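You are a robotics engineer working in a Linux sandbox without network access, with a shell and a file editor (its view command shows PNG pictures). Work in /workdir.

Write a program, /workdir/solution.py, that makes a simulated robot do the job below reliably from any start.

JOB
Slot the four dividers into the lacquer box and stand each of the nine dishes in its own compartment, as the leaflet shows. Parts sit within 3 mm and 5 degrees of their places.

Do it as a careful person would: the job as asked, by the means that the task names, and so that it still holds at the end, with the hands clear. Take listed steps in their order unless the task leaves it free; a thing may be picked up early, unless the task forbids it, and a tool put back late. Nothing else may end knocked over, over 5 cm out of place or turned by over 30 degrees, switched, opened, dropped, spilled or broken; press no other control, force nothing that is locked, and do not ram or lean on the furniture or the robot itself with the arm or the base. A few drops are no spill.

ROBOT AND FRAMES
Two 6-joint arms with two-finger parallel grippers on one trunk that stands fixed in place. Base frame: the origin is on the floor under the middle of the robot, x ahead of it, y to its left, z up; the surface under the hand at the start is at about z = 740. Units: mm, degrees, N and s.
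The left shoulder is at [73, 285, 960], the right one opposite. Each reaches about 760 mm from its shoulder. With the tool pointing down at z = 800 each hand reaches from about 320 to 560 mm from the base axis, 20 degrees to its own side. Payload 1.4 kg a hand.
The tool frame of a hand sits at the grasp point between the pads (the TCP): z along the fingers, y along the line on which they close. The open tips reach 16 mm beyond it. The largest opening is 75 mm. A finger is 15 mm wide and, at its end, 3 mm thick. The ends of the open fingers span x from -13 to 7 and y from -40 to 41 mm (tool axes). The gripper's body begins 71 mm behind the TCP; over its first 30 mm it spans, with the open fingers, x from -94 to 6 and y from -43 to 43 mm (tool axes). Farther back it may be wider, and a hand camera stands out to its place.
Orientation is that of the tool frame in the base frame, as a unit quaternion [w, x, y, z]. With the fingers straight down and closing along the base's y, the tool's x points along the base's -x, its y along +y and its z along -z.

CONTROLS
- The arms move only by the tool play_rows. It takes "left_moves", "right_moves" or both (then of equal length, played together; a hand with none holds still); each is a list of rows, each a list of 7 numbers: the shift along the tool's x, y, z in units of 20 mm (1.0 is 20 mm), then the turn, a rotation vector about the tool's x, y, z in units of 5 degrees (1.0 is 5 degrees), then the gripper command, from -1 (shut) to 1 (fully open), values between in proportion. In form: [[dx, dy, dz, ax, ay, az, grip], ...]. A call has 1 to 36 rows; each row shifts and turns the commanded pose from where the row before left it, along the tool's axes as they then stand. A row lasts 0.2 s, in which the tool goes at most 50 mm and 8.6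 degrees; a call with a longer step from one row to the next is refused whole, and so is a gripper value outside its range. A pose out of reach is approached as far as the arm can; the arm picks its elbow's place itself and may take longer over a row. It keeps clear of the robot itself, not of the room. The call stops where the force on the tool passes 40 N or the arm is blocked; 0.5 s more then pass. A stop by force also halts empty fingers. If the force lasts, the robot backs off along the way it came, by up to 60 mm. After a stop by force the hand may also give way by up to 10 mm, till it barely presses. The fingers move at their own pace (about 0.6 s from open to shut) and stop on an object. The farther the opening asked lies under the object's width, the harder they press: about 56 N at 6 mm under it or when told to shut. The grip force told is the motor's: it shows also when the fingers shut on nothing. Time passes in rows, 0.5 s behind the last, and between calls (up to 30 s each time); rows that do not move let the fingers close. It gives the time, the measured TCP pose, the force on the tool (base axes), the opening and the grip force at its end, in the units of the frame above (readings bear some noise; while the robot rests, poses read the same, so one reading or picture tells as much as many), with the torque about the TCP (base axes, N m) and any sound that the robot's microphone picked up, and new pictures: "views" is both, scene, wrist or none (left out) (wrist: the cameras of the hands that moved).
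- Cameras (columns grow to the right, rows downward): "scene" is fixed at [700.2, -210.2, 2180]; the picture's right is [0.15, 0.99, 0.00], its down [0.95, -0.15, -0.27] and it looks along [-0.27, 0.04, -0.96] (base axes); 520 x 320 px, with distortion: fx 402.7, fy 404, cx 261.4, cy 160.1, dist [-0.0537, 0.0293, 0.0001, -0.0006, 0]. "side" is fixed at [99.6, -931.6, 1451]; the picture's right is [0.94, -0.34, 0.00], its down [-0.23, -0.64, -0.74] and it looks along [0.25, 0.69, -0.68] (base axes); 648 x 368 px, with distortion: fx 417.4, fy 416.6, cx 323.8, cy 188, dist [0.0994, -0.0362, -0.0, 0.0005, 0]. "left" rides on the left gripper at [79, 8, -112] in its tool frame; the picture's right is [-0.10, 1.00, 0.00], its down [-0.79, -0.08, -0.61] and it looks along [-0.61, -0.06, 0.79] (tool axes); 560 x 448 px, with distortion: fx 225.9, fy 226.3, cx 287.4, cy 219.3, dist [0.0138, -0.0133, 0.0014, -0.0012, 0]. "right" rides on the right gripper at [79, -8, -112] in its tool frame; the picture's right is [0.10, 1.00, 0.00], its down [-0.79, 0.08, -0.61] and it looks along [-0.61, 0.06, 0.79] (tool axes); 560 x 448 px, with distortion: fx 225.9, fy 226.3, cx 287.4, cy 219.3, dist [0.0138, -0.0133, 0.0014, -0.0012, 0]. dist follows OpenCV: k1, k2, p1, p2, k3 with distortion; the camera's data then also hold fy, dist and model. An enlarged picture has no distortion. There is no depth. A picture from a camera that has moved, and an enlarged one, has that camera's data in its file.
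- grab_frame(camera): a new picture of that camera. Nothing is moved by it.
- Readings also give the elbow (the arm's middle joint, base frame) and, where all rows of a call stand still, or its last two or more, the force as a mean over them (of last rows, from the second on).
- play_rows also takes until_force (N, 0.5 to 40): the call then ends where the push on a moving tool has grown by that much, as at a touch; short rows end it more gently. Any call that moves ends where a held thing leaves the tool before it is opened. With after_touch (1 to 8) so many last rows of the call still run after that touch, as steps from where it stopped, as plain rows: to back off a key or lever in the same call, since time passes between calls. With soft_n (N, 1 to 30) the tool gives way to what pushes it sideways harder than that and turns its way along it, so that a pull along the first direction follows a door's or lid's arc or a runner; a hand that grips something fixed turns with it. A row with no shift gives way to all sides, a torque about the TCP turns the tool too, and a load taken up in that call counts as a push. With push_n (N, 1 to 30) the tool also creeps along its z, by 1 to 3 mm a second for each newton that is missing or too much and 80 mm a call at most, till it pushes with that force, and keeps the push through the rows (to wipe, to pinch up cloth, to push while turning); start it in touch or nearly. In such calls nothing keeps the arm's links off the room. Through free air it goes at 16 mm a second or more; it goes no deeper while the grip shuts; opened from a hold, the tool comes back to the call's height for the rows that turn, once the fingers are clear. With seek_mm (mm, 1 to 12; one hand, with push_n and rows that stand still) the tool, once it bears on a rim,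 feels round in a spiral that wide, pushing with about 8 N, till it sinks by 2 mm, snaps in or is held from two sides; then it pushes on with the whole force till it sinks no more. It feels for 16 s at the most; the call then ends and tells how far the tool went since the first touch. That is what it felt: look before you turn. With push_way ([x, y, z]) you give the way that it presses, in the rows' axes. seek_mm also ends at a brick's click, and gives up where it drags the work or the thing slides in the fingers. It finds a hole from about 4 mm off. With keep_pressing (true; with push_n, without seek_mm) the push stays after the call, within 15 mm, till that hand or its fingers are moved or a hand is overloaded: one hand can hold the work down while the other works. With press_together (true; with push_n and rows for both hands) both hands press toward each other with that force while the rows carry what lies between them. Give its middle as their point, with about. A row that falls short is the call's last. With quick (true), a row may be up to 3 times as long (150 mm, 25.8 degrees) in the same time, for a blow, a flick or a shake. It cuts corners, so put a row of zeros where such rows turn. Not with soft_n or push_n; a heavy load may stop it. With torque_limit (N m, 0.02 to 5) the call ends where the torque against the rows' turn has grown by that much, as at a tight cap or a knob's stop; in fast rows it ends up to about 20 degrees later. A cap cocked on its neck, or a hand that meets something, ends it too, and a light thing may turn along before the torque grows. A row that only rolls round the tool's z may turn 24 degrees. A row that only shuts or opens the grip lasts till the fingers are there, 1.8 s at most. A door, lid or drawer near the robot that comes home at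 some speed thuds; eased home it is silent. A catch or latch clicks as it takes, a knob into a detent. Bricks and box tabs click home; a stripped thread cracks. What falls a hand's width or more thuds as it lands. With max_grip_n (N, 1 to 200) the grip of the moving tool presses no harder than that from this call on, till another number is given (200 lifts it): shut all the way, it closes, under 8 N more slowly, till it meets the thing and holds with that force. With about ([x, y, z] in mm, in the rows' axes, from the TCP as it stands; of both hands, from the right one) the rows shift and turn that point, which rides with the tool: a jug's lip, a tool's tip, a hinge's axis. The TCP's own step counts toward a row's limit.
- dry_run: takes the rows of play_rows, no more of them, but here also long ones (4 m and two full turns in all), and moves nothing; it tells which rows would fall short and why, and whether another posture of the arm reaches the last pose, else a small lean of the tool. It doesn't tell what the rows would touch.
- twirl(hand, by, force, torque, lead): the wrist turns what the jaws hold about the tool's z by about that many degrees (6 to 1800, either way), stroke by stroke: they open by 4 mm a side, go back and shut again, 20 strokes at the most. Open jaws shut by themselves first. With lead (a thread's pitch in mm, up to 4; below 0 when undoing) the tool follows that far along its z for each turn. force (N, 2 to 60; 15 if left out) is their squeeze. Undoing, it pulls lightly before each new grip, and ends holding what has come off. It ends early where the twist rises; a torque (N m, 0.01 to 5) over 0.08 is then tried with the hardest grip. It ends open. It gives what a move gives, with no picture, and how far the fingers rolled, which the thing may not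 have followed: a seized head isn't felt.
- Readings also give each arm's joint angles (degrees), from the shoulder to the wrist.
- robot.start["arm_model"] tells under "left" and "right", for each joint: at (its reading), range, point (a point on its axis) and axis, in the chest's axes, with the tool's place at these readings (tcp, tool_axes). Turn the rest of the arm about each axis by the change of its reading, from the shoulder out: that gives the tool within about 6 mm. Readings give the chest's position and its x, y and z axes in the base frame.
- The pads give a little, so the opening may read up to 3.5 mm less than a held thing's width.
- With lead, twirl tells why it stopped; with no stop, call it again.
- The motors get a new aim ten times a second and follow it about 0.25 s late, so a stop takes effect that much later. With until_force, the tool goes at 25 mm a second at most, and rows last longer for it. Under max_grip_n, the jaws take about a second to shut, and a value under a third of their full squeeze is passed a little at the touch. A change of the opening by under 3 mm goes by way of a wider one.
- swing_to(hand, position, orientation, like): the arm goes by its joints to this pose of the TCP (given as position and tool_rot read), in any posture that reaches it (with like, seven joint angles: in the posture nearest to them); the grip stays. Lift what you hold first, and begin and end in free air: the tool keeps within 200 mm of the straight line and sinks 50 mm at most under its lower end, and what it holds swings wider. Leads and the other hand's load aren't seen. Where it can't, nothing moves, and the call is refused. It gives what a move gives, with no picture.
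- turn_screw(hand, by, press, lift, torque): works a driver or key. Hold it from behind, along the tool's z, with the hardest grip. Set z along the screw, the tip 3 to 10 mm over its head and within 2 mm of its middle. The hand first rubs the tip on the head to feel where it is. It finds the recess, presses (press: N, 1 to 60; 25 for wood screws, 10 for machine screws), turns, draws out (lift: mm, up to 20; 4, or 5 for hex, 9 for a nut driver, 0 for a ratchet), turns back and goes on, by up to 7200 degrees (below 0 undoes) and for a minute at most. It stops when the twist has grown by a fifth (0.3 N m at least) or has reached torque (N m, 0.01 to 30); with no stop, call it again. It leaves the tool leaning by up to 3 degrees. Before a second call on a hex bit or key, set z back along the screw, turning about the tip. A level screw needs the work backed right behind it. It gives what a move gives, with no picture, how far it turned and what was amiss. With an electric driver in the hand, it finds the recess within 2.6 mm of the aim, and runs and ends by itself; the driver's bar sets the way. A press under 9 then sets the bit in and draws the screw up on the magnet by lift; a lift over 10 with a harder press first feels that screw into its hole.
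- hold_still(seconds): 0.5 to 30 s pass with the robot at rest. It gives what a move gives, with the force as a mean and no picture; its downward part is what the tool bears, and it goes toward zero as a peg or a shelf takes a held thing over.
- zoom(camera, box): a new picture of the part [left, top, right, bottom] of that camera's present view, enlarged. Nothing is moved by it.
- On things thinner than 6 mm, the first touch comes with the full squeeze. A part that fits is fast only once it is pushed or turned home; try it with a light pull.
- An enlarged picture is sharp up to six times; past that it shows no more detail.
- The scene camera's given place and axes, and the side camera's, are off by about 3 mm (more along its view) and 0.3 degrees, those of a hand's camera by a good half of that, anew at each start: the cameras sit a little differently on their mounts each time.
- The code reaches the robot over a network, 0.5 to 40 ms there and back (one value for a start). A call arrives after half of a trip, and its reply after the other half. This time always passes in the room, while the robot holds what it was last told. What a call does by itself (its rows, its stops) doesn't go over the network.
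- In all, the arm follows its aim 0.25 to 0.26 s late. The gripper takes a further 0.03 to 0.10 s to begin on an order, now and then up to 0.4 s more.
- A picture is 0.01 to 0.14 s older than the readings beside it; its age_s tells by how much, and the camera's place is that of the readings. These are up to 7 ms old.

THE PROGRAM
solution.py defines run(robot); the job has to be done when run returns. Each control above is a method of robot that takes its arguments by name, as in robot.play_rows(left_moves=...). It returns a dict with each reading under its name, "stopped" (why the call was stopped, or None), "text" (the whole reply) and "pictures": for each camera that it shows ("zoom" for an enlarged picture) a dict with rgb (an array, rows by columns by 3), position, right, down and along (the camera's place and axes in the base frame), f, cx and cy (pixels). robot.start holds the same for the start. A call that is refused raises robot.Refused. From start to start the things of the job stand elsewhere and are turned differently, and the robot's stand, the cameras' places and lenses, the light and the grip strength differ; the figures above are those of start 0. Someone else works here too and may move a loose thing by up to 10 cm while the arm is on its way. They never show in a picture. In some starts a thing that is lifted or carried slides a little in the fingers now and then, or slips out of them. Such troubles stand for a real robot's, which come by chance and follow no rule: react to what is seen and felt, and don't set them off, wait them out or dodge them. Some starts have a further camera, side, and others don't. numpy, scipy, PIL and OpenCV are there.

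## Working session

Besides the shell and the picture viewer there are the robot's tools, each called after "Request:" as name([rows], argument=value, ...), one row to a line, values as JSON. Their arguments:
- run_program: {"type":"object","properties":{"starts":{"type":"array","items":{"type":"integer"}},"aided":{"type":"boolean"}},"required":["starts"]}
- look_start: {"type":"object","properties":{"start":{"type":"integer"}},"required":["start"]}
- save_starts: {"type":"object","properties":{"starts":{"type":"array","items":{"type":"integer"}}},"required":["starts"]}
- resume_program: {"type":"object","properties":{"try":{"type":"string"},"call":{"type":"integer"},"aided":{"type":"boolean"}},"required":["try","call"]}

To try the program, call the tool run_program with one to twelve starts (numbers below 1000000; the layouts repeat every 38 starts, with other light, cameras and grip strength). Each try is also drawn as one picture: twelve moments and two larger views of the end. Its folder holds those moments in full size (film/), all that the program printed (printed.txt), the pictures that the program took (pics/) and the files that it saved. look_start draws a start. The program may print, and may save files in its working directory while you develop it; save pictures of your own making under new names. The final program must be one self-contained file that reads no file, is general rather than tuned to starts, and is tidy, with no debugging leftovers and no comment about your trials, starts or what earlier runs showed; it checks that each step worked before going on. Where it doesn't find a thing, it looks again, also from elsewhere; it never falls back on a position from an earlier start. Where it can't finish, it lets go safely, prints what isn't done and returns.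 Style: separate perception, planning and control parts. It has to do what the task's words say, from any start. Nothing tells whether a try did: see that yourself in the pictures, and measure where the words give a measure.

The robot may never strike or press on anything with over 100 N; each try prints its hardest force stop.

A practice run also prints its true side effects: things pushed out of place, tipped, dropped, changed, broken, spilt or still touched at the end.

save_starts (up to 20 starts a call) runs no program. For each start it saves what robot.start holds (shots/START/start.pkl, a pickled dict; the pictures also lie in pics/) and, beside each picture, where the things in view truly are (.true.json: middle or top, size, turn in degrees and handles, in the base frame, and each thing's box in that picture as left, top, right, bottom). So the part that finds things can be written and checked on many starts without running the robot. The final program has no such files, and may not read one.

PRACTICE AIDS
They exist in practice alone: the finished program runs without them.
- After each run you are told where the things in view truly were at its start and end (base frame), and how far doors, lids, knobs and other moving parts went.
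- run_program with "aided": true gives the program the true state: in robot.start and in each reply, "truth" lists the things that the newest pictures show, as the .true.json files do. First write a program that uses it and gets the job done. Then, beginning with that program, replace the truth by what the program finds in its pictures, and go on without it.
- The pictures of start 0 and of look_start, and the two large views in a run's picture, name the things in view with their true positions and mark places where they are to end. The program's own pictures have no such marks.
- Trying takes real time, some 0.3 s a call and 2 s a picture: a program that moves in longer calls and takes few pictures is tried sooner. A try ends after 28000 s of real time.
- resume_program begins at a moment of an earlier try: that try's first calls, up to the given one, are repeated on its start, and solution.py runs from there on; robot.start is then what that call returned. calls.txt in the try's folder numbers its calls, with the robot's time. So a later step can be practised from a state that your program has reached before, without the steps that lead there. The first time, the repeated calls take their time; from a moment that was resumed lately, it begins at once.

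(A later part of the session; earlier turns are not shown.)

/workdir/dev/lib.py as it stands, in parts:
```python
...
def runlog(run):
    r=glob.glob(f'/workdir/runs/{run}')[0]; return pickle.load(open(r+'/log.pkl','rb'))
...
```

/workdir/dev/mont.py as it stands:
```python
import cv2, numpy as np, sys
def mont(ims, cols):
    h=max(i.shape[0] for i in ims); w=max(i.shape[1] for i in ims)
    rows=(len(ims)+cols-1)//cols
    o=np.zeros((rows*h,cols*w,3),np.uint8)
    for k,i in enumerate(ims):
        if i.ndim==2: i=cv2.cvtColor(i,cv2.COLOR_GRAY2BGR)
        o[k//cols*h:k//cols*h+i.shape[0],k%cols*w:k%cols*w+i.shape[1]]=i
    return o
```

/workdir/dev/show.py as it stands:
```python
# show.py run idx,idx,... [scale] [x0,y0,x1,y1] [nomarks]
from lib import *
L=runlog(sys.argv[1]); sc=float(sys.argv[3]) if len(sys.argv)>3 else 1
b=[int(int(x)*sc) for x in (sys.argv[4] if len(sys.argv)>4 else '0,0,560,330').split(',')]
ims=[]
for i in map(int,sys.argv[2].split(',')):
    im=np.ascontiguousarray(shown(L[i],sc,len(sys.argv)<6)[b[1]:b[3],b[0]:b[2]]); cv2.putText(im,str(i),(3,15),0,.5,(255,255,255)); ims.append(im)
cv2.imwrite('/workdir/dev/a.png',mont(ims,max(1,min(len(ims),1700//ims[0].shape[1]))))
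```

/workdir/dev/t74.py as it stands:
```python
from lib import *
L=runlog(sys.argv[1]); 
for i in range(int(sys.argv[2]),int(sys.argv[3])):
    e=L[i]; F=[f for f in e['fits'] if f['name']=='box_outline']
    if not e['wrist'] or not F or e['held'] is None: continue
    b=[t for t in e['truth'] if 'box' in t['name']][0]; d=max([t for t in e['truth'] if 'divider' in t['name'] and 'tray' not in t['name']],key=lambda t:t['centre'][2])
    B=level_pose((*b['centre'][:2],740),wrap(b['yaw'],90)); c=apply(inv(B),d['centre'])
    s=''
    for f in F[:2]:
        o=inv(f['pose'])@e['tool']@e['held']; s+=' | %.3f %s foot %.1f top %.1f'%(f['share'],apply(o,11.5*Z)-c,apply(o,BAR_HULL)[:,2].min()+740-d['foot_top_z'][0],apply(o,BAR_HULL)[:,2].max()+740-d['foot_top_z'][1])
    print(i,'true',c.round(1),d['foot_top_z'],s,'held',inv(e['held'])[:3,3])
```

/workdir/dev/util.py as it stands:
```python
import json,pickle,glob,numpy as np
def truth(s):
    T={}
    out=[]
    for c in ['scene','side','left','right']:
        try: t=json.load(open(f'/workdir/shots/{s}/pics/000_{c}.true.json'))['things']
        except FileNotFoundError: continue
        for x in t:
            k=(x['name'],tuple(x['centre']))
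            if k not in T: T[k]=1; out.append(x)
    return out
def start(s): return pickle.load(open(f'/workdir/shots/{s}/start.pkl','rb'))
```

Request:
run_program(starts=[72,120,50,66,45,62,34], aided=true)

```text
start 72: the program ran to its end; ended at 1033 s after 640 calls; force stops 0; side effects: osechi black2 is still touched; picture: runs/043_start72/film.png
truly, at the start (base frame, mm): lacquer box middle [506.0, -43.0, 755.0], turned 97.0 degrees; plain divider middle [515.0, 260.0, 755.0], turned 0.0 degrees; black divider middle [515.0, 310.0, 755.0], turned 0.0 degrees; plain divider middle [515.0, 160.0, 755.0], turned 0.0 degrees; black divider middle [515.0, 210.0, 755.0], turned 0.0 degrees; black bean dish middle [501.0, -520.0, 760.0], turned 141.0 degrees; egg roll dish middle [615.0, -296.0, 764.0], turned -40.0 degrees; kelp roll dish middle [520.0, -376.0, 764.0], turned 115.0 degrees; fish cake dish middle [753.0, -517.0, 760.0], turned -84.0 degrees; prawn dish middle [330.0, -236.0, 762.0], turned -156.0 degrees; chestnut dish middle [716.0, -403.0, 760.0], turned 166.0 degrees; lotus root dish middle [362.0, -489.0, 760.0], turned 17.0 degrees; salmon roe dish middle [515.0, -243.0, 764.0], turned 169.0 degrees; carrot dish middle [330.0, -367.0, 762.0], turned 117.0 degrees; divider tray middle [515.0, 235.0, 746.0], turned -90.0 degrees; serving tray middle [515.0, -325.0, 746.0], turned -90.0 degrees
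truly, at the end (base frame, mm): lacquer box middle [635.0, -137.0, 755.0], turned 76.0 degrees; plain divider middle [673.0, -147.0, 758.0], turned -105.0 degrees; black divider middle [625.0, -176.0, 758.0], turned -14.0 degrees; plain divider middle [597.0, -128.0, 758.0], turned -104.0 degrees; black divider middle [-30.0, -736.0, 1016.0], turned -100.0 degrees; black bean dish middle [501.0, -520.0, 760.0], turned 141.0 degrees; egg roll dish middle [612.0, -360.0, 764.0], turned -51.0 degrees; kelp roll dish middle [503.0, -419.0, 764.0], turned 104.0 degrees; fish cake dish middle [740.0, -460.0, 760.0], turned -87.0 degrees; prawn dish middle [330.0, -236.0, 760.0], turned -156.0 degrees; chestnut dish middle [716.0, -403.0, 760.0], turned 166.0 degrees; lotus root dish middle [361.0, -491.0, 760.0], turned 21.0 degrees; salmon roe dish middle [524.0, -288.0, 764.0], turned 157.0 degrees; carrot dish middle [318.0, -368.0, 760.0], turned 105.0 degrees

start 120: the program ran to its end; ended at 566 s after 260 calls; force stops 0; side effects: none; picture: runs/043_start120/film.png
truly, at the start (base frame, mm): lacquer box middle [415.0, -40.0, 755.0], turned -94.0 degrees; plain divider middle [465.0, 268.0, 755.0], turned 2.0 degrees; black divider middle [463.0, 318.0, 755.0], turned 2.0 degrees; plain divider middle [469.0, 168.0, 755.0], turned 2.0 degrees; black divider middle [467.0, 218.0, 755.0], turned 2.0 degrees; black bean dish middle [370.0, -228.0, 764.0], turned -57.0 degrees; egg roll dish middle [522.0, -230.0, 764.0], turned 175.0 degrees; kelp roll dish middle [466.0, -554.0, 760.0], turned -168.0 degrees; fish cake dish middle [390.0, -520.0, 760.0], turned -80.0 degrees; prawn dish middle [562.0, -348.0, 764.0], turned 174.0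 degrees; chestnut dish middle [448.0, -333.0, 764.0], turned -20.0 degrees; lotus root dish middle [661.0, -533.0, 760.0], turned 26.0 degrees; salmon roe dish middle [366.0, -332.0, 764.0], turned 49.0 degrees; carrot dish middle [779.0, -320.0, 760.0], turned -56.0 degrees; divider tray middle [466.0, 243.0, 746.0], turned -88.0 degrees; serving tray middle [465.0, -325.0, 746.0], turned -90.0 degrees
truly, at the end (base frame, mm): lacquer box middle [415.0, -39.0, 755.0], turned -95.0 degrees; plain divider middle [454.0, -42.0, 758.0], turned -95.0 degrees; black divider middle [412.0, -79.0, 758.0], turned -5.0 degrees; plain divider middle [375.0, -36.0, 758.0], turned -95.0 degrees; black divider middle [418.0, 0.0, 758.0], turned -5.0 degrees; black bean dish middle [370.0, -228.0, 764.0], turned -57.0 degrees; egg roll dish middle [522.0, -230.0, 764.0], turned 175.0 degrees; kelp roll dish middle [466.0, -554.0, 760.0], turned -168.0 degrees; fish cake dish middle [390.0, -520.0, 760.0], turned -80.0 degrees; prawn dish middle [562.0, -348.0, 764.0], turned 174.0 degrees; chestnut dish middle [448.0, -333.0, 764.0], turned -20.0 degrees; lotus root dish middle [661.0, -533.0, 760.0], turned 26.0 degrees; salmon roe dish middle [366.0, -332.0, 764.0], turned 49.0 degrees; carrot dish middle [752.0, -272.0, 760.0], turned -53.0 degrees; serving tray middle [465.0, -325.0, 746.0], turned -90.0 degrees; lacquer box leaflet middle [746.0, -28.0, 873.0], turned -90.0 degrees

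start 50: the program ran to its end; ended at 546 s after 281 calls; force stops 0; side effects: none; picture: runs/043_start50/film.png
truly, at the start (base frame, mm): lacquer box middle [446.0, -6.0, 755.0], turned -91.0 degrees; plain divider middle [515.0, 310.0, 755.0], turned 0.0 degrees; black divider middle [515.0, 360.0, 755.0], turned 0.0 degrees; plain divider middle [515.0, 210.0, 755.0], turned 0.0 degrees; black divider middle [515.0, 260.0, 755.0], turned 0.0 degrees; black bean dish middle [571.0, -478.0, 760.0], turned -38.0 degrees; egg roll dish middle [428.0, -196.0, 764.0], turned -23.0 degrees; kelp roll dish middle [383.0, -280.0, 764.0], turned 99.0 degrees; fish cake dish middle [801.0, -270.0, 760.0], turned -99.0 degrees; prawn dish middle [523.0, -372.0, 764.0], turned 43.0 degrees; chestnut dish middle [550.0, -285.0, 764.0], turned 125.0 degrees; lotus root dish middle [428.0, -363.0, 764.0], turned -112.0 degrees; salmon roe dish middle [515.0, -193.0, 764.0], turned 169.0 degrees; carrot dish middle [636.0, -2.0, 760.0], turned -89.0 degrees; divider tray middle [515.0, 285.0, 746.0], turned -90.0 degrees
truly, at the end (base frame, mm): lacquer box middle [446.0, -6.0, 755.0], turned -91.0 degrees; plain divider middle [406.0, -5.0, 758.0], turned -91.0 degrees; black divider middle [447.0, 34.0, 758.0], turned -1.0 degrees; plain divider middle [485.0, -7.0, 758.0], turned -91.0 degrees; black divider middle [445.0, -46.0, 758.0], turned -1.0 degrees; black bean dish middle [571.0, -478.0, 760.0], turned -38.0 degrees; egg roll dish middle [428.0, -196.0, 764.0], turned -23.0 degrees; kelp roll dish middle [383.0, -280.0, 764.0], turned 99.0 degrees; fish cake dish middle [622.0, -350.0, 764.0], turned -107.0 degrees; prawn dish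 middle [523.0, -372.0, 764.0], turned 43.0 degrees; chestnut dish middle [550.0, -285.0, 764.0], turned 125.0 degrees; lotus root dish middle [428.0, -363.0, 764.0], turned -112.0 degrees; salmon roe dish middle [515.0, -193.0, 764.0], turned 169.0 degrees; carrot dish middle [636.0, -2.0, 760.0], turned -89.0 degrees; serving tray middle [515.0, -275.0, 746.0], turned -90.0 degrees; lacquer box leaflet middle [797.0, 31.0, 873.0], turned -89.0 degrees

start 66: the program ran to its end; ended at 490 s after 240 calls; force stops 0; side effects: none; picture: runs/043_start66/film.png
truly, at the start (base frame, mm): lacquer box middle [404.0, -47.0, 755.0], turned -92.0 degrees; plain divider middle [461.0, 265.0, 755.0], turned 3.0 degrees; black divider middle [458.0, 315.0, 755.0], turned 3.0 degrees; plain divider middle [466.0, 166.0, 755.0], turned 3.0 degrees; black divider middle [463.0, 215.0, 755.0], turned 3.0 degrees; black bean dish middle [793.0, -356.0, 760.0], turned -21.0 degrees; egg roll dish middle [577.0, -54.0, 760.0], turned 96.0 degrees; kelp roll dish middle [552.0, -546.0, 760.0], turned 169.0 degrees; fish cake dish middle [450.0, -522.0, 760.0], turned 16.0 degrees; prawn dish middle [280.0, -284.0, 762.0], turned -64.0 degrees; chestnut dish middle [565.0, -325.0, 764.0], turned 95.0 degrees; lotus root dish middle [418.0, -389.0, 764.0], turned 167.0 degrees; salmon roe dish middle [475.0, -228.0, 764.0], turned -63.0 degrees; carrot dish middle [565.0, -411.0, 764.0], turned 122.0 degrees; divider tray middle [462.0, 240.0, 746.0], turned -87.0 degrees; serving tray middle [465.0, -325.0, 746.0], turned -90.0 degrees
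truly, at the end (base frame, mm): lacquer box middle [404.0, -47.0, 755.0], turned -92.0 degrees; plain divider middle [444.0, -49.0, 758.0], turned -92.0 degrees; black divider middle [406.0, -8.0, 758.0], turned -2.0 degrees; plain divider middle [365.0, -46.0, 758.0], turned -92.0 degrees; black divider middle [403.0, -87.0, 758.0], turned -2.0 degrees; black bean dish middle [757.0, -457.0, 760.0], turned -27.0 degrees; egg roll dish middle [577.0, -54.0, 760.0], turned 96.0 degrees; kelp roll dish middle [552.0, -546.0, 760.0], turned 169.0 degrees; fish cake dish middle [450.0, -522.0, 760.0], turned 16.0 degrees; prawn dish middle [280.0, -284.0, 762.0], turned -64.0 degrees; chestnut dish middle [565.0, -325.0, 764.0], turned 95.0 degrees; lotus root dish middle [418.0, -389.0, 764.0], turned 167.0 degrees; salmon roe dish middle [475.0, -228.0, 764.0], turned -63.0 degrees; carrot dish middle [565.0, -411.0, 764.0], turned 122.0 degrees; serving tray middle [465.0, -325.0, 746.0], turned -90.0 degrees; lacquer box leaflet middle [745.0, -45.0, 873.0], turned -90.0 degrees

start 45: the program ran to its end; ended at 539 s after 275 calls; force stops 0; side effects: none; picture: runs/043_start45/film.png
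truly, at the start (base frame, mm): lacquer box middle [416.0, 3.0, 755.0], turned -88.0 degrees; plain divider middle [454.0, 321.0, 755.0], turned 0.0 degrees; black divider middle [454.0, 371.0, 755.0], turned 0.0 degrees; plain divider middle [455.0, 221.0, 755.0], turned 0.0 degrees; black divider middle [454.0, 271.0, 755.0], turned 0.0 degrees; black bean dish middle [452.0, -322.0, 764.0], turned 3.0 degrees; egg roll dish middle [787.0, -362.0, 760.0], turned -42.0 degrees; kelp roll dish middle [391.0, -210.0, 764.0], turned 16.0 degrees; fish cake dish middle [551.0, -350.0, 764.0], turned 88.0 degrees; prawn dish middle [593.0, -108.0, 760.0], turned -22.0 degrees; chestnut dish middle [565.0, -275.0, 764.0], turned 95.0 degrees; lotus root dish middle [374.0, -306.0, 764.0], turned -126.0 degrees; salmon roe dish middle [460.0, -473.0, 760.0], turned 70.0 degrees; carrot dish middle [329.0, -463.0, 760.0], turned 112.0 degrees; divider tray middle [454.0, 296.0, 746.0], turned -90.0 degrees; serving tray middle [465.0, -275.0, 746.0], turned -90.0 degrees
truly, at the end (base frame, mm): lacquer box middle [392.0, -15.0, 755.0], turned -88.0 degrees; plain divider middle [431.0, -14.0, 758.0], turned -88.0 degrees; black divider middle [390.0, 24.0, 758.0], turned 2.0 degrees; plain divider middle [352.0, -17.0, 758.0], turned -88.0 degrees; black divider middle [393.0, -55.0, 758.0], turned 2.0 degrees; black bean dish middle [452.0, -322.0, 764.0], turned 3.0 degrees; egg roll dish middle [675.0, -327.0, 760.0], turned -51.0 degrees; kelp roll dish middle [391.0, -210.0, 764.0], turned 16.0 degrees; fish cake dish middle [551.0, -350.0, 764.0], turned 88.0 degrees; prawn dish middle [593.0, -108.0, 760.0], turned -22.0 degrees; chestnut dish middle [565.0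, -275.0, 764.0], turned 95.0 degrees; lotus root dish middle [374.0, -306.0, 764.0], turned -126.0 degrees; salmon roe dish middle [460.0, -473.0, 760.0], turned 70.0 degrees; carrot dish middle [329.0, -463.0, 760.0], turned 112.0 degrees; serving tray middle [465.0, -275.0, 746.0], turned -90.0 degrees; lacquer box leaflet middle [745.0, 14.0, 873.0], turned -91.0 degrees

start 62: the program ran to its end; ended at 570 s after 288 calls; force stops 0; side effects: none; picture: runs/043_start62/film.png
truly, at the start (base frame, mm): lacquer box middle [466.0, -95.0, 755.0], turned -91.0 degrees; plain divider middle [503.0, 222.0, 755.0], turned -3.0 degrees; black divider middle [505.0, 272.0, 755.0], turned -3.0 degrees; plain divider middle [498.0, 122.0, 755.0], turned -3.0 degrees; black divider middle [500.0, 172.0, 755.0], turned -3.0 degrees; black bean dish middle [490.0, -471.0, 764.0], turned 160.0 degrees; egg roll dish middle [765.0, -366.0, 760.0], turned -79.0 degrees; kelp roll dish middle [442.0, -367.0, 764.0], turned -102.0 degrees; fish cake dish middle [522.0, -560.0, 760.0], turned -122.0 degrees; prawn dish middle [330.0, -316.0, 762.0], turned 117.0 degrees; chestnut dish middle [615.0, -375.0, 764.0], turned 95.0 degrees; lotus root dish middle [727.0, -546.0, 760.0], turned 29.0 degrees; salmon roe dish middle [372.0, -576.0, 760.0], turned -89.0 degrees; carrot dish middle [649.0, -198.0, 760.0], turned -17.0 degrees; divider tray middle [501.0, 197.0, 746.0], turned -93.0 degrees; serving tray middle [515.0, -375.0, 746.0], turned -90.0 degrees
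truly, at the end (base frame, mm): lacquer box middle [432.0, -63.0, 755.0], turned -90.0 degrees; plain divider middle [471.0, -62.0, 758.0], turned -90.0 degrees; black divider middle [432.0, -102.0, 758.0], turned 0.0 degrees; plain divider middle [392.0, -63.0, 758.0], turned -90.0 degrees; black divider middle [432.0, -23.0, 758.0], turned 0.0 degrees; black bean dish middle [490.0, -471.0, 764.0], turned 160.0 degrees; egg roll dish middle [597.0, -303.0, 764.0], turned -98.0 degrees; kelp roll dish middle [442.0, -367.0, 764.0], turned -102.0 degrees; fish cake dish middle [522.0, -560.0, 760.0], turned -122.0 degrees; prawn dish middle [330.0, -316.0, 762.0], turned 117.0 degrees; chestnut dish middle [615.0, -375.0, 764.0], turned 95.0 degrees; lotus root dish middle [729.0, -460.0, 760.0], turned 27.0 degrees; salmon roe dish middle [372.0, -576.0, 760.0], turned -89.0 degrees; carrot dish middle [649.0, -198.0, 760.0], turned -17.0 degrees; serving tray middle [515.0, -375.0, 746.0], turned -90.0 degrees; lacquer box leaflet middle [795.0, -95.0, 873.0], turned -90.0 degrees

start 34: the program ran to its end; ended at 1922 s after 1087 calls; force stops 0; side effects: none; picture: runs/043_start34/film.png
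truly, at the start (base frame, mm): lacquer box middle [506.0, -43.0, 755.0], turned 97.0 degrees; plain divider middle [515.0, 260.0, 755.0], turned 0.0 degrees; black divider middle [515.0, 310.0, 755.0], turned 0.0 degrees; plain divider middle [515.0, 160.0, 755.0], turned 0.0 degrees; black divider middle [515.0, 210.0, 755.0], turned 0.0 degrees; black bean dish middle [501.0, -520.0, 760.0], turned 141.0 degrees; egg roll dish middle [615.0, -296.0, 764.0], turned -40.0 degrees; kelp roll dish middle [520.0, -376.0, 764.0], turned 115.0 degrees; fish cake dish middle [753.0, -517.0, 760.0], turned -84.0 degrees; prawn dish middle [330.0, -236.0, 762.0], turned -156.0 degrees; chestnut dish middle [716.0, -403.0, 760.0], turned 166.0 degrees; lotus root dish middle [362.0, -489.0, 760.0], turned 17.0 degrees; salmon roe dish middle [515.0, -243.0, 764.0], turned 169.0 degrees; carrot dish middle [330.0, -367.0, 762.0], turned 117.0 degrees; divider tray middle [515.0, 235.0, 746.0], turned -90.0 degrees; serving tray middle [515.0, -325.0, 746.0], turned -90.0 degrees
truly, at the end (base frame, mm): lacquer box middle [506.0, -42.0, 755.0], turned 97.0 degrees; plain divider middle [545.0, -38.0, 758.0], turned -83.0 degrees; black divider middle [511.0, -82.0, 758.0], turned 7.0 degrees; plain divider middle [467.0, -47.0, 758.0], turned -83.0 degrees; black divider middle [496.0, -4.0, 773.0], turned 7.0 degrees; black bean dish middle [501.0, -520.0, 760.0], turned 141.0 degrees; egg roll dish middle [615.0, -296.0, 764.0], turned -40.0 degrees; kelp roll dish middle [520.0, -376.0, 764.0], turned 115.0 degrees; fish cake dish middle [753.0, -517.0, 760.0], turned -84.0 degrees; prawn dish middle [330.0, -236.0, 762.0], turned -156.0 degrees; chestnut dish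 middle [716.0, -403.0, 760.0], turned 166.0 degrees; lotus root dish middle [362.0, -489.0, 760.0], turned 17.0 degrees; salmon roe dish middle [515.0, -243.0, 764.0], turned 169.0 degrees; carrot dish middle [330.0, -367.0, 762.0], turned 117.0 degrees
```

```bash
cd /workdir; for s in 120 50 66 45 62; do echo == $s; L=$(grep -n "PLAN rake" runs/043_start$s/printed.txt | head -1 | cut -d: -f1); tail -n +${L:-1} runs/043_start$s/printed.txt | grep "PLAN rake\|RAKE\|TROUBLE\|INSERTED\|FETCH\|STRAY\|STOOD" | tr -s ' ' | cut -c1-150; done; for s in 72 34; do echo == $s; L=$(grep -n "PLAN rake" runs/043_start$s/printed.txt | head -1 | cut -d: -f1); tail -n +${L:-1} runs/043_start$s/printed.txt | grep "SURVEY\|RAKE\|TROUBLE\|INSERTED\|FETCH\|STRAY\|STOOD" | tr -s ' ' | cut -c1-110 | head -22; done
```

```text
== 120
 PLAN rake spin 0 right lean 50 cost 15.8 firm 1 yaw 0 at [-78. 0. 17.] via None (array([ 717.46, -396.76, 760.2 , 681.79, -331.93, 760.2 ]), 29, 3)
RAKE_DISH carrot c177
 INSERTED True
 STRAY #72 carrot [279. -15. 772.7] None [752.0, -272.0, 760.0] 0
 STRAY #73 carrot [279. -15. 772.7] None [752.0, -272.0, 760.0] 0
 STRAY #74 carrot [282. 51. 772.7] None [752.0, -272.0, 760.0] 0
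 STRAY #75 carrot [282. 51. 772.7] None [752.0, -272.0, 760.0] 0
 STRAY #76 carrot [507. 102. 772.7] None [752.0, -272.0, 760.0] 0
 STRAY #77 carrot [507. 102. 772.7] None [752.0, -272.0, 760.0] 0
 STRAY #79 carrot [ 738. -222. 772.7] (array([ 744.54, -222.17, 767.66]), 90, array([-0.16, 0.99, 0. ])) [752.0, -272.0, 760.0] 0
== 50
 PLAN rake spin 0 right lean 35 cost 11.6 firm 1 yaw 0 at [-78. 0. 17.] via None (array([ 726.79, -197.19, 760.2 , 696.51, -294.29, 760.2 ]), -17, 3)
RAKE_DISH fish cake c210
 INSERTED True
 STRAY #80 fish cake [ 781.67 -340.19 768. ] (array([ 783.96, -344.85, 761.99]), 0, array([0., 0., 1.])) [779.0, -345.0, 760.0] 0
FETCH_DISH fish cake c262
 STOOD fish cake [ 179.41 -422.53 -2.85] 2.9 true [ 181.98 -419.88]
== 66
 PLAN rake spin 0 right lean 50 cost 17.2 firm 1 yaw 0 at [-62. 0. 17.] via None (array([ 711.02, -283.56, 780.66, 668.28, -406.24, 780.66]), -19, 13)
RAKE_DISH black bean c186
 INSERTED True
 STRAY #71 black bean [ 746.57 -453.53 768. ] (array([ 747.24, -457.51, 761.08]), 3, array([ 0.04, -0. , 1. ])) [757.0, -457.0, 760.0] 0
== 45
 PLAN rake None None
FETCH_DISH egg roll c239
 STOOD egg roll [ 187.92 -324.58 -9.35] 3.4 true [ 192.94 -321.69]
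== 62
 PLAN rake None None
FETCH_DISH egg roll c207
 STOOD egg roll [ 83.12 -242.34 -2.52] 3.5 true [ 86. -241.]
 PLAN rake spin 0 right lean 40 cost 13.4 firm 1 yaw 0 at [-78. 0. 17.] via None (array([ 638.42, -583.02, 780.66, 638.03, -481.31, 780.66]), 0, 13)
RAKE_DISH lotus root c235
 INSERTED True
 STRAY #83 lotus root [ 730.9 -454.51 768. ] (array([ 735.98, -459.7 , 761.96]), 0, array([ 0., -0., 1.])) [729.0, -460.0, 760.0] 0
== 72
RAKE_DISH fish cake c226
TROUBLE c249 the hand's camera does not show the black divider in the fingers [413. -12. 823.] 4.0
SURVEY #77 c263 box [501.21 -39.64] 6.9 bars 0 + 3 dishes 9 placed 0 leaflet True
TROUBLE c267 the hand's camera does not show the black divider in the fingers [413. -12. 825.] 4.0
SURVEY #80 c281 box [501.22 -39.64] 6.9 bars 0 + 3 dishes 9 placed 0 leaflet True
 INSERTED False
TROUBLE c297 there is no place within reach for the black divider [411. -9. 804.] 4.0
SURVEY #86 c311 box [501.1 -39.61] 6.9 bars 0 + 3 dishes 9 placed 0 leaflet True
TROUBLE c311 there is no place within reach for the black divider [ -29. -692. 1039.] 4.0
SURVEY #87 c323 box [501.1 -39.61] 6.9 bars 0 + 3 dishes 9 placed 0 leaflet True
 INSERTED False
 INSERTED False
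TROUBLE c377 the hand's camera does not show the black divider in the fingers [414. -11. 829.] 4.0
SURVEY #104 c391 box [501.39 -39.42] 6.9 bars 0 + 3 dishes 9 placed 0 leaflet True
TROUBLE c395 the hand's camera does not show the black divider in the fingers [422. -11. 833.] 4.0
SURVEY #107 c409 box [501.37 -39.41] 6.9 bars 0 + 3 dishes 9 placed 0 leaflet True
TROUBLE c413 the hand's camera does not show the black divider in the fingers [420. -9. 832.] 4.0
SURVEY #110 c427 box [513.07 -41.97] 5.1 bars 0 + 3 dishes 9 placed 0 leaflet True
TROUBLE c427 there is no place within reach for the black divider [ -25. -682. 1028.] 4.0
SURVEY #111 c439 box [513.07 -41.97] 5.1 bars 0 + 3 dishes 9 placed 0 leaflet True
TROUBLE c443 the hand's camera does not show the black divider in the fingers [434. -11. 834.] 4.0
SURVEY #114 c457 box [513.06 -41.96] 5.1 bars 0 + 3 dishes 9 placed 0 leaflet True
== 34
RAKE_DISH fish cake c195
TROUBLE c212 the right arm was stopped: stopped in row 10 (right hand): the held thing left the tool; the comm
SURVEY #69 c226 box [507.19 -42.96] 6.9 bars 0 + 3 dishes 9 placed 0 leaflet True
TROUBLE c262 the black divider is nowhere to be seen [501. 459. 929.] 75.1
SURVEY #83 c275 box [507.19 -42.95] 6.9 bars 0 + 3 dishes 9 placed 0 leaflet True
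FETCH_BAR black c306
TROUBLE c308 the hand's camera does not show the black divider where it was [468. 32. 833.] 75.1
SURVEY #95 c321 box [507.19 -42.95] 6.9 bars 0 + 3 dishes 9 placed 0 leaflet True
FETCH_BAR black c352
TROUBLE c356 the hand's camera does not show the black divider where it was [418. 96. 826.] 25.8
SURVEY #108 c369 box [507.19 -42.95] 6.9 bars 0 + 3 dishes 9 placed 0 leaflet True
FETCH_BAR black c404
TROUBLE c406 the hand's camera does not show the black divider where it was [512. 40. 831.] 75.1
SURVEY #122 c419 box [507.2 -42.95] 6.9 bars 0 + 3 dishes 9 placed 0 leaflet True
TROUBLE c456 the black divider is nowhere to be seen [502. 461. 933.] 75.1
SURVEY #136 c469 box [507.19 -42.95] 6.9 bars 0 + 3 dishes 9 placed 0 leaflet True
TROUBLE c506 the black divider is nowhere to be seen [502. 462. 930.] 75.1
SURVEY #150 c519 box [507.2 -42.95] 6.9 bars 0 + 3 dishes 9 placed 0 leaflet True
TROUBLE c556 the black divider is nowhere to be seen [502. 460. 930.] 75.1
SURVEY #164 c569 box [507.19 -42.95] 6.9 bars 0 + 3 dishes 9 placed 0 leaflet True
TROUBLE c606 the black divider is nowhere to be seen [503. 461. 931.] 75.1
SURVEY #178 c619 box [507.19 -42.95] 6.9 bars 0 + 3 dishes 9 placed 0 leaflet True
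```

```bash
cd /workdir; for s in 72 34; do echo == $s; L=$(grep -n "PLAN rake" runs/043_start$s/printed.txt | head -1 | cut -d: -f1); tail -n +${L:-1} runs/043_start$s/printed.txt | tr -s ' ' | cut -c1-130 | head -32; done; cd dev; python3 - <<'E'
from lib import *
A=runlog('043_start72'); B=runlog('043_start34')
for L,r in((A,range(70,81)),(B,range(63,70))):
    for i in r:
        d=max([t for t in L[i]['truth'] if 'divider' in t['name'] and 'tray' not in t['name']],key=lambda t:t['centre'][2]); print(i,L[i]['call'],d['centre'],d['tilt'],d['foot_top_z'])
E
```

```text
== 72
 PLAN rake spin 0 right lean 50 cost 15.4 firm 1 yaw 0 at [-78. 0. 17.] via None (array([ 667.12, -575.01, 760.2 , 650.72, -502.85
RAKE_DISH fish cake c226
 #72 c231 box 0.86/632 [ 0.33 1.43 -1.22 0.16 0.2 0.38]
 step [ 0.19 5.71 -0.11 -4.81 -0.09 -0.38] miss [ 2.32 0.52 -0.33 -0.59 0.34 0.04] F [-0. -0. -1.]
 step [-0.18 3.43 1.71 -5.39 0.39 -0.2 ] miss [-0.43 -2.12 -1.32 -0.05 0.32 -0.01] F [-0. -0. -1.]
 step [ 0.2 0.06 -0.01 -0.41 -0.28 -0.01] miss [ 0. -0.63 -0.59 0.02 -0.09 -0. ] F [-2. 0. -0.]
 #73 c235 box 0.67/489 [ 0.2 0.34 1.95 0.17 -0.31 0.22]
 #73 c235 box 0.67/488 [-0.58 -1.14 1.63 0.6 -0.02 0.12]
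 grip 0 -> 4.0
 step [ 0.02 -2.44 -0.03 2.39 0.02 -0.01] miss [-0.13 0.25 0.12 0.06 -0.05 0.03] F [ 0. -1. -1.]
 #74 c238 box 0.76/545 [-0.04 0.66 -0.96 -0.08 0.18 -0.06]
 #74 c238 box 0.75/546 [-1.51 -0.5 -0.31 0.38 0.45 -0.13]
 step [ 0.11 -6.88 -1.62 8.59 -0.3 -0.09] miss [-0.81 -0.19 -0.67 -0.01 0.07 -0.09] F [-0. 0. 0.]
 step [-0.08 5.75 0.27 -5.31 0.49 0.11] miss [-0.28 -0.45 0.66 0.92 0.54 0.28] F [ 5. -3. -1.]
 step [-1.4 3.07 -5.71 4.01 1.5 1.51] miss [ 1.75 0.93 0.83 -0.21 0.27 -0.2 ] F [ 2. -2. -1.]
 step [-0.03 -5.55 -3.95 9.22 -0.11 -0.11] miss [ 0.86 -0.63 1.21 0.03 0.12 -0.21] F [ 1. -1. 0.]
DELIVER_BAR black c245
 #76 c249 bar 1.00/18 [ 0.01 0.19 0.04 0.03 3.67 -0.02]
 #76 c249 bar 1.00/18 [ 0.14 0.21 0.52 0.06 2.92 -0.02]
 #76 c249 bar 1.00/18 [-0.21 0.17 -0.51 -0. -2.42 -0.01]
 #76 c249 bar 1.00/18 [ 0.44 0.25 1.43 0.11 7.42 -0.01]
TROUBLE c249 the hand's camera does not show the black divider in the fingers [413. -12. 823.] 4.0
Setback: the hand's camera does not show the black divider in the fingers
SURVEY #77 c263 box [501.21 -39.64] 6.9 bars 0 + 3 dishes 9 placed 0 leaflet True
DELIVER_BAR black c263
 #79 c267 bar 1.00/18 [ 0.01 0.29 0.04 0.04 3.56 -0.02]
 #79 c267 bar 1.00/18 [ 0.11 0.3 0.48 0.06 2.87 -0.02]
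 #79 c267 bar 1.00/18 [-0.25 0.26 -0.57 0.01 -2.43 -0.02]
 #79 c267 bar 0.95/19 [ 0.29 0.34 1. 0.16 6.23 -0.02]
TROUBLE c267 the hand's camera does not show the black divider in the fingers [413. -12. 825.] 4.0
Setback: the hand's camera does not show the black divider in the fingers
SURVEY #80 c281 box [501.22 -39.64] 6.9 bars 0 + 3 dishes 9 placed 0 leaflet True
== 34
 PLAN rake spin 0 right lean 50 cost 15.3 firm 1 yaw 0 at [-78. 0. 17.] via None (array([ 672.16, -577.23, 760.2 , 655.83, -505.06
RAKE_DISH fish cake c195
 #65 c200 box 0.85/639 [ 0.13 2.09 -1.18 0.08 0.17 0.36]
 step [ 0.3 5.18 1.16 -6.12 -0.1 -0.6 ] miss [-0.85 -0.36 -1.59 -0.34 0.25 0.14] F [-1. -0. -1.]
 step [ 0.16 4.12 0.01 -3.91 -0.4 -0.22] miss [-0.84 0.1 -2.07 -0.53 0.24 -0.11] F [-0. -2. 0.]
 step [-0.07 -0.33 -0.2 0.21 0.29 0.01] miss [ 0.48 1.48 0.85 -0.17 0.12 0.02] F [-1. -2. 0.]
 #66 c204 box 0.66/495 [ 0.48 -0.84 1.75 0.2 -0.25 0.19]
 #66 c204 box 0.68/496 [-0.35 -1.57 1.49 0.63 0.04 0.09]
 step [ 0.1 0.79 -0.12 -0.22 -0.62 -0.21] miss [ 0.25 0.48 -2.46 -0.67 0.39 -0.27] F [ 0. -1. -1.]
 step [ 0.02 -0.3 -0.05 0.24 0.01 0.21] miss [ 0.57 0.85 -0.38 -0.76 0.31 -0.11] F [-0. -0. -2.]
 step [-0.15 -0.3 0.79 -1.11 0.42 0. ] miss [ 0.26 0.49 0.22 -0.12 0.03 0.03] F [-0. -1. 0.]
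 #67 c208 box 0.69/496 [-0.65 -0.21 1.15 0.07 -0.04 0.08]
 #67 c208 box 0.68/498 [-1.52 -1. 1.04 0.5 0.24 -0.02]
 grip 0 -> 4.3
 step [ 0.04 -2.51 -0.15 2.58 -0. -0.01] miss [ 0.07 0.58 0.95 0.05 -0.06 0.04] F [ 1. 1. -0.]
 #68 c211 box 0.78/550 [ 0.31 0.93 -1.77 -0.15 0.12 0.06]
 #68 c211 box 0.78/550 [-1.1 -0.22 -1.22 0.29 0.39 -0.02]
 !! 212 {} stopped in row 10 (right hand): the held thing left the tool; the commanded pose is now the measured one
TROUBLE c212 the right arm was stopped: stopped in row 10 (right hand): the held thing left the tool; the command [419. -11. 828.]
Setback: the right arm was stopped: stopped in row 10 (right hand): the held thing left the tool; the commanded pose is now the me
SURVEY #69 c226 box [507.19 -42.96] 6.9 bars 0 + 3 dishes 9 placed 0 leaflet True
SEARCH_BAR black c226
 #77 c252 bar 0.28/329 [ 3.47 3.18 -0. -0. -0. -1.19]
 #77 c252 bar 0.47/200 [ 0.35 -10.1 0. 0. -0. -1.26]
TROUBLE c262 the black divider is nowhere to be seen [501. 459. 929.] 75.1
Setback: the black divider is nowhere to be seen
SURVEY #83 c275 box [507.19 -42.95] 6.9 bars 0 + 3 dishes 9 placed 0 leaflet True
SEARCH_BAR black c275
 #91 c302 bar 0.30/329 [ 2.13 1.19 -0. -0. -0. -0.3 ]
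 #91 c302 bar 0.46/207 [ 4.31 -9.89 0. 0. 0. 0.83]
 #91 c302 bar 0.28/329 [-2.04 3.96 -0. -0. -0. -1.19]
 #91 c302 bar 0.43/235 [-1.09 -9.38 0. 0. -0. -1.24]
70 222 [501.0, -4.0, 762.0] 1 [750.0, 775.0]
71 226 [545.0, -38.0, 758.0] 0 [747.0, 770.0]
72 231 [545.0, -38.0, 758.0] 0 [747.0, 770.0]
73 235 [545.0, -38.0, 758.0] 0 [747.0, 770.0]
74 238 [501.0, -4.0, 772.0] 0 [761.0, 784.0]
75 248 [501.0, -5.0, 807.0] 3 [788.0, 825.0]
76 249 [501.0, -5.0, 807.0] 3 [788.0, 825.0]
77 263 [-41.0, -772.0, 1022.0] 2 [1010.0, 1034.0]
78 266 [501.0, -6.0, 808.0] 4 [789.0, 827.0]
79 267 [501.0, -6.0, 808.0] 4 [789.0, 827.0]
80 281 [-39.0, -771.0, 1014.0] 4 [994.0, 1034.0]
63 191 [501.0, -4.0, 761.0] 1 [747.0, 774.0]
64 195 [545.0, -38.0, 758.0] 0 [747.0, 770.0]
65 200 [545.0, -38.0, 758.0] 0 [747.0, 770.0]
66 204 [545.0, -38.0, 758.0] 0 [747.0, 770.0]
67 208 [545.0, -38.0, 758.0] 0 [747.0, 770.0]
68 211 [501.0, -3.0, 773.0] 0 [761.0, 785.0]
69 226 [496.0, -4.0, 773.0] 4 [753.0, 793.0]
```

```bash
cd /workdir; L=$(grep -n "SURVEY #80" runs/043_start72/printed.txt | head -1 | cut -d: -f1); tail -n +${L:-1} runs/043_start72/printed.txt | tr -s ' ' | cut -c1-130 | grep -v " box 0" | sed -E 's/step \[[^]]*\]//' | head -75; cd dev; python3 t74.py 043_start72 74 104 | tr -s ' ' | sed -E 's/\| [^|]*\|/|/'; python3 show.py 043_start120 71 0.5; cp a.png b.png;  python3 show.py 043_start120 78,79 1
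```

```text
SURVEY #80 c281 box [501.22 -39.64] 6.9 bars 0 + 3 dishes 9 placed 0 leaflet True
DELIVER_BAR black c281
 #82 c285 bar 0.72/25 [-0.01 0.31 -0.01 0.11 -0.41 0.03]
 #82 c285 bar 0.72/25 [-0.16 0.3 -0.05 0.1 -0.26 0.03]
 #82 c285 bar 1.00/16 [-0.04 0.19 -0. -0.01 -0.07 -0.01]
 #82 c285 bar 0.72/25 [0.16 0.33 0.68 0.17 4.41 0.03]
  miss [-2.38 0.5 -1.47 -0.27 0.56 0.23] F [ 1. 0. -1.]
  miss [-1.4 0.21 -1.16 -0.22 0.41 0.07] F [-0. -0. -0.]
  miss [-1.18 -0.4 -1.02 -0.57 0.6 0.21] F [0. 0. 0.]
  miss [-0.81 -0.78 -1.03 -0.5 0.59 0.07] F [0. 0. 0.]
  miss [-0.83 -0.85 -1.1 -0.51 0.6 0.06] F [-1. -0. 0.]
  miss [-0.87 -0.64 -1.02 -0.49 0.59 0.09] F [ 1. 1. -1.]
  miss [ 0.03 0.27 2.83 -0.25 0.63 -0.2 ] F [-2. -1. 1.]
  miss [ 3.08 1.69 4.57 -1.1 0.04 -0.11] F [ 1. -0. -1.]
  miss [0.19 0.45 1.27 0.1 0.44 0.14] F [-0. -1. -0.]
 INSERTED False
PUT_ASIDE
TROUBLE c297 there is no place within reach for the black divider [411. -9. 804.] 4.0
Setback: there is no place within reach for the black divider
SURVEY #86 c311 box [501.1 -39.61] 6.9 bars 0 + 3 dishes 9 placed 0 leaflet True
DELIVER_BAR black c311
PUT_ASIDE
TROUBLE c311 there is no place within reach for the black divider [ -29. -692. 1039.] 4.0
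Setback: there is no place within reach for the black divider
SURVEY #87 c323 box [501.1 -39.61] 6.9 bars 0 + 3 dishes 9 placed 0 leaflet True
DELIVER_BAR black c323
 #89 c327 bar 0.77/22 [0.01 0.1 0.02 0.12 1.27 0. ]
 #89 c327 bar 0.77/22 [-0.12 0.11 0.19 0.08 1.09 0.02]
 #89 c327 bar 1.00/16 [ 0.04 0.04 0.13 -0.02 0.27 -0. ]
 #89 c327 bar 0.82/22 [0.4 0.17 1.14 0.15 5.33 0.02]
  miss [-1.73 0.13 -2.11 -0.36 0.47 0.23] F [-0. 1. -0.]
  miss [-2.26 1.04 -1.09 -0.25 0.44 0.29] F [1. 1. 0.]
  miss [-1.65 0.25 -1.03 -0.26 0.46 0.25] F [-2. -2. 0.]
  miss [-1.62 0.06 -1.01 -0.34 0.45 0.31] F [-0. 0. 0.]
  miss [-1.67 0.04 -1.06 -0.34 0.47 0.31] F [-2. -1. -0.]
  miss [-1.48 0.94 1.64 -0.36 0.48 0.38] F [-1. 0. 1.]
  miss [-1.71 1.37 0.53 -0.55 0.27 0.29] F [-0. -1. 1.]
  miss [-1.52 0.89 0.45 -0.61 0.3 0.32] F [ 0. 0. -1.]
  miss [-1.52 1.04 0.13 -0.55 0.32 0.25] F [0. 2. 1.]
  miss [-1.36 0.95 0.63 -0.4 0.38 0.12] F [-1. 1. -0.]
  miss [-1.56 0.61 0.53 -0.43 0.43 0.19] F [ 2. 1. -0.]
  miss [-1.61 0.72 0.56 -0.44 0.46 0.32] F [ 0. 2. -1.]
  miss [-1.82 1.12 0.37 -0.24 0.5 0.15] F [-1. 2. -0.]
  miss [-1.22 0.61 -0.21 -0.3 0.51 0.14] F [-2. -0. 0.]
  miss [-2.01 1.31 0.1 -0.34 0.5 0.36] F [-0. 0. -1.]
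  miss [-1.45 0.48 0.11 -0.4 0.5 0.31] F [ 0. 0. -0.]
  miss [-1.12 0.21 0.19 -0.34 0.49 0.19] F [-2. -1. -2.]
  miss [-0.55 0.12 1.05 -0.52 0.38 0.2 ] F [-1. 0. -0.]
  miss [ 3.02 1.47 4.15 -1.08 0.21 -0.18] F [ 1. 2. -0.]
  miss [ 6.42 1.25 13.75 -2.1 -0.98 -0.32] F [-2. -2. 5.]
  miss [ 4.17 0.57 9.98 0.39 -2.34 -0.18] F [-3. -1. 3.]
  miss [-0.16 0.91 0.9 -0.65 0.27 0.28] F [ 0. -0. 0.]
 INSERTED False
 #96 c357 bar 0.70/27 [-0.03 0.17 -0.09 0.09 -3.73 0.06]
 #96 c357 bar 0.63/27 [-0.41 0.08 -1.12 0.1 -1.83 0.02]
 #96 c357 bar 1.00/16 [-0.04 0.01 -0.15 -0. -0.72 -0. ]
 #96 c357 bar 0.68/28 [-0.02 0.17 -0.07 0.08 2.23 0.06]
  miss [ 0.32 -1.31 0.85 -0.16 -0.17 0.01] F [-2. -1. 1.]
  miss [-0.08 0.8 2.03 -0.08 -0.29 0.19] F [-2. -0. 1.]
  miss [-0.03 0.77 1.91 -0.07 -0.32 0.19] F [-2. -0. -0.]
  miss [-0.23 0.8 1.78 -0.04 -0.34 0.21] F [-2. -0. 1.]
  miss [-0.07 1.16 1.83 0.17 -0.36 -0.01] F [-1. -0. -0.]
  miss [ 0.2 0.86 1.59 0.18 -0.33 -0.04] F [-2. -0. 0.]
  miss [ 0.29 0.35 1.42 -0.15 -0.39 0.09] F [ 0. 1. -1.]
  miss [-0.97 0.61 0.37 -0.43 -0.1 0.14] F [0. 0. 2.]
  miss [ 5.09 2.11 2.18 -1. -0.42 -0.08] F [ 2. -0. -2.]
  miss [ 7.14 3.67 12.42 -1.5 -0.79 -0.37] F [-4. -4. 6.]
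  miss [ 4.49 2.83 14.29 0.01 -3. -0.43] F [-6. -0. 9.]
  miss [ 1.36 0.01 1.58 -1.06 -0.24 -0.02] F [-1. 0. -0.]
 INSERTED False
 #103 c377 bar 0.94/18 [ 0.03 0.12 0.06 0.05 5.32 -0.02]
 #103 c377 bar 0.95/19 [ 0.37 0.15 0.71 0.11 4.17 -0.02]
 #103 c377 bar 1.00/17 [ 0.14 0.11 0.31 -0.02 1.24 -0. ]
 #103 c377 bar 0.35/31 [-0.48 0.19 -0.47 0.32 1.34 0.08]
TROUBLE c377 the hand's camera does not show the black divider in the fingers [414. -11. 829.] 4.0
74 true [-0.3 38.3 32. ] [761.0, 784.0] | 0.753 [1.3 0.28 0.5 ] foot -0.5 top 0.5 held [-84.05 0. 22.83]
81 true [ 0.9 40.2 65. ] [779.0, 831.0] | 0.873 [0.32 0.24 9.9 ] foot 24.0 top -4.2 held [-83.24 0. 22.83]
83 true [-1.3 38.4 42. ] [760.0, 805.0] | 0.808 [ 0.58 0.58 10.91] foot 16.2 top 4.6 held [-83.19 -0.3 22.89]
84 true [-1.3 38.4 39. ] [757.0, 802.0] | 0.807 [ 0.79 0.61 10.59] foot 16.0 top 4.2 held [-83.19 -0.3 22.89]
85 true [-3.2 39.7 33. ] [752.0, 795.0] | 0.776 [ 1.57 0.81 10.9 ] foot 14.2 top 6.6 held [-83.19 -0.3 22.89]
88 true [-0.2 39.3 63. ] [777.0, 829.0] | 0.866 [ 0.67 0.9 10.68] foot 24.0 top -2.6 held [-83.19 -0.3 22.89]
90 true [-1.1 40.4 44. ] [764.0, 804.0] | 0.801 [0.4 0.84 8.81] foot 12.1 top 5.5 held [-83.34 -0.09 22.7 ]
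91 true [-1. 41.4 43. ] [764.0, 802.0] | 0.791 [ 0.34 -0. 8.44] foot 10.3 top 6.5 held [-83.34 -0.09 22.7 ]
92 true [-1.2 39.4 42. ] [762.0, 801.0] | 0.798 [0.57 0.93 8.57] foot 11.9 top 6.2 held [-83.34 -0.09 22.7 ]
93 true [-3.2 39.7 34. ] [755.0, 793.0] | 0.760 [1.29 0.31 9.15] foot 10.8 top 7.5 held [-83.34 -0.09 22.7 ]
94 true [-0.2 39.3 27. ] [747.0, 787.0] | 0.708 [2.7 0.04 8.24] foot 12.4 top 4.1 held [-83.34 -0.09 22.7 ]
95 true [-0.2 39.3 70. ] [785.0, 834.0] | 0.856 [ 0.21 -0.12 7.95] foot 20.9 top -4.0 held [-83.34 -0.09 22.7 ]
97 true [ 0.8 39.2 43. ] [758.0, 808.0] | 0.838 [ 1.69 0.01 13.29] foot 20.1 top 6.5 held [-82.87 -0.15 23.28]
98 true [ 0.9 40.2 42. ] [758.0, 805.0] | 0.834 [ 1.23 0.07 12.14] foot 17.8 top 7.5 held [-82.87 -0.15 23.28]
99 true [ 0.8 39.2 42. ] [758.0, 805.0] | 0.852 [ 1.24 0.95 11.89] foot 17.4 top 7.4 held [-82.87 -0.15 23.28]
100 true [ 0.9 40.2 31. ] [747.0, 794.0] | 0.809 [ 0.43 0.38 11.7 ] foot 17.1 top 7.3 held [-82.87 -0.15 23.28]
101 true [ 1. 41.2 30. ] [747.0, 793.0] | 0.799 [ 0.85 0.32 11.34] foot 16.8 top 5.9 held [-82.87 -0.15 23.28]
```

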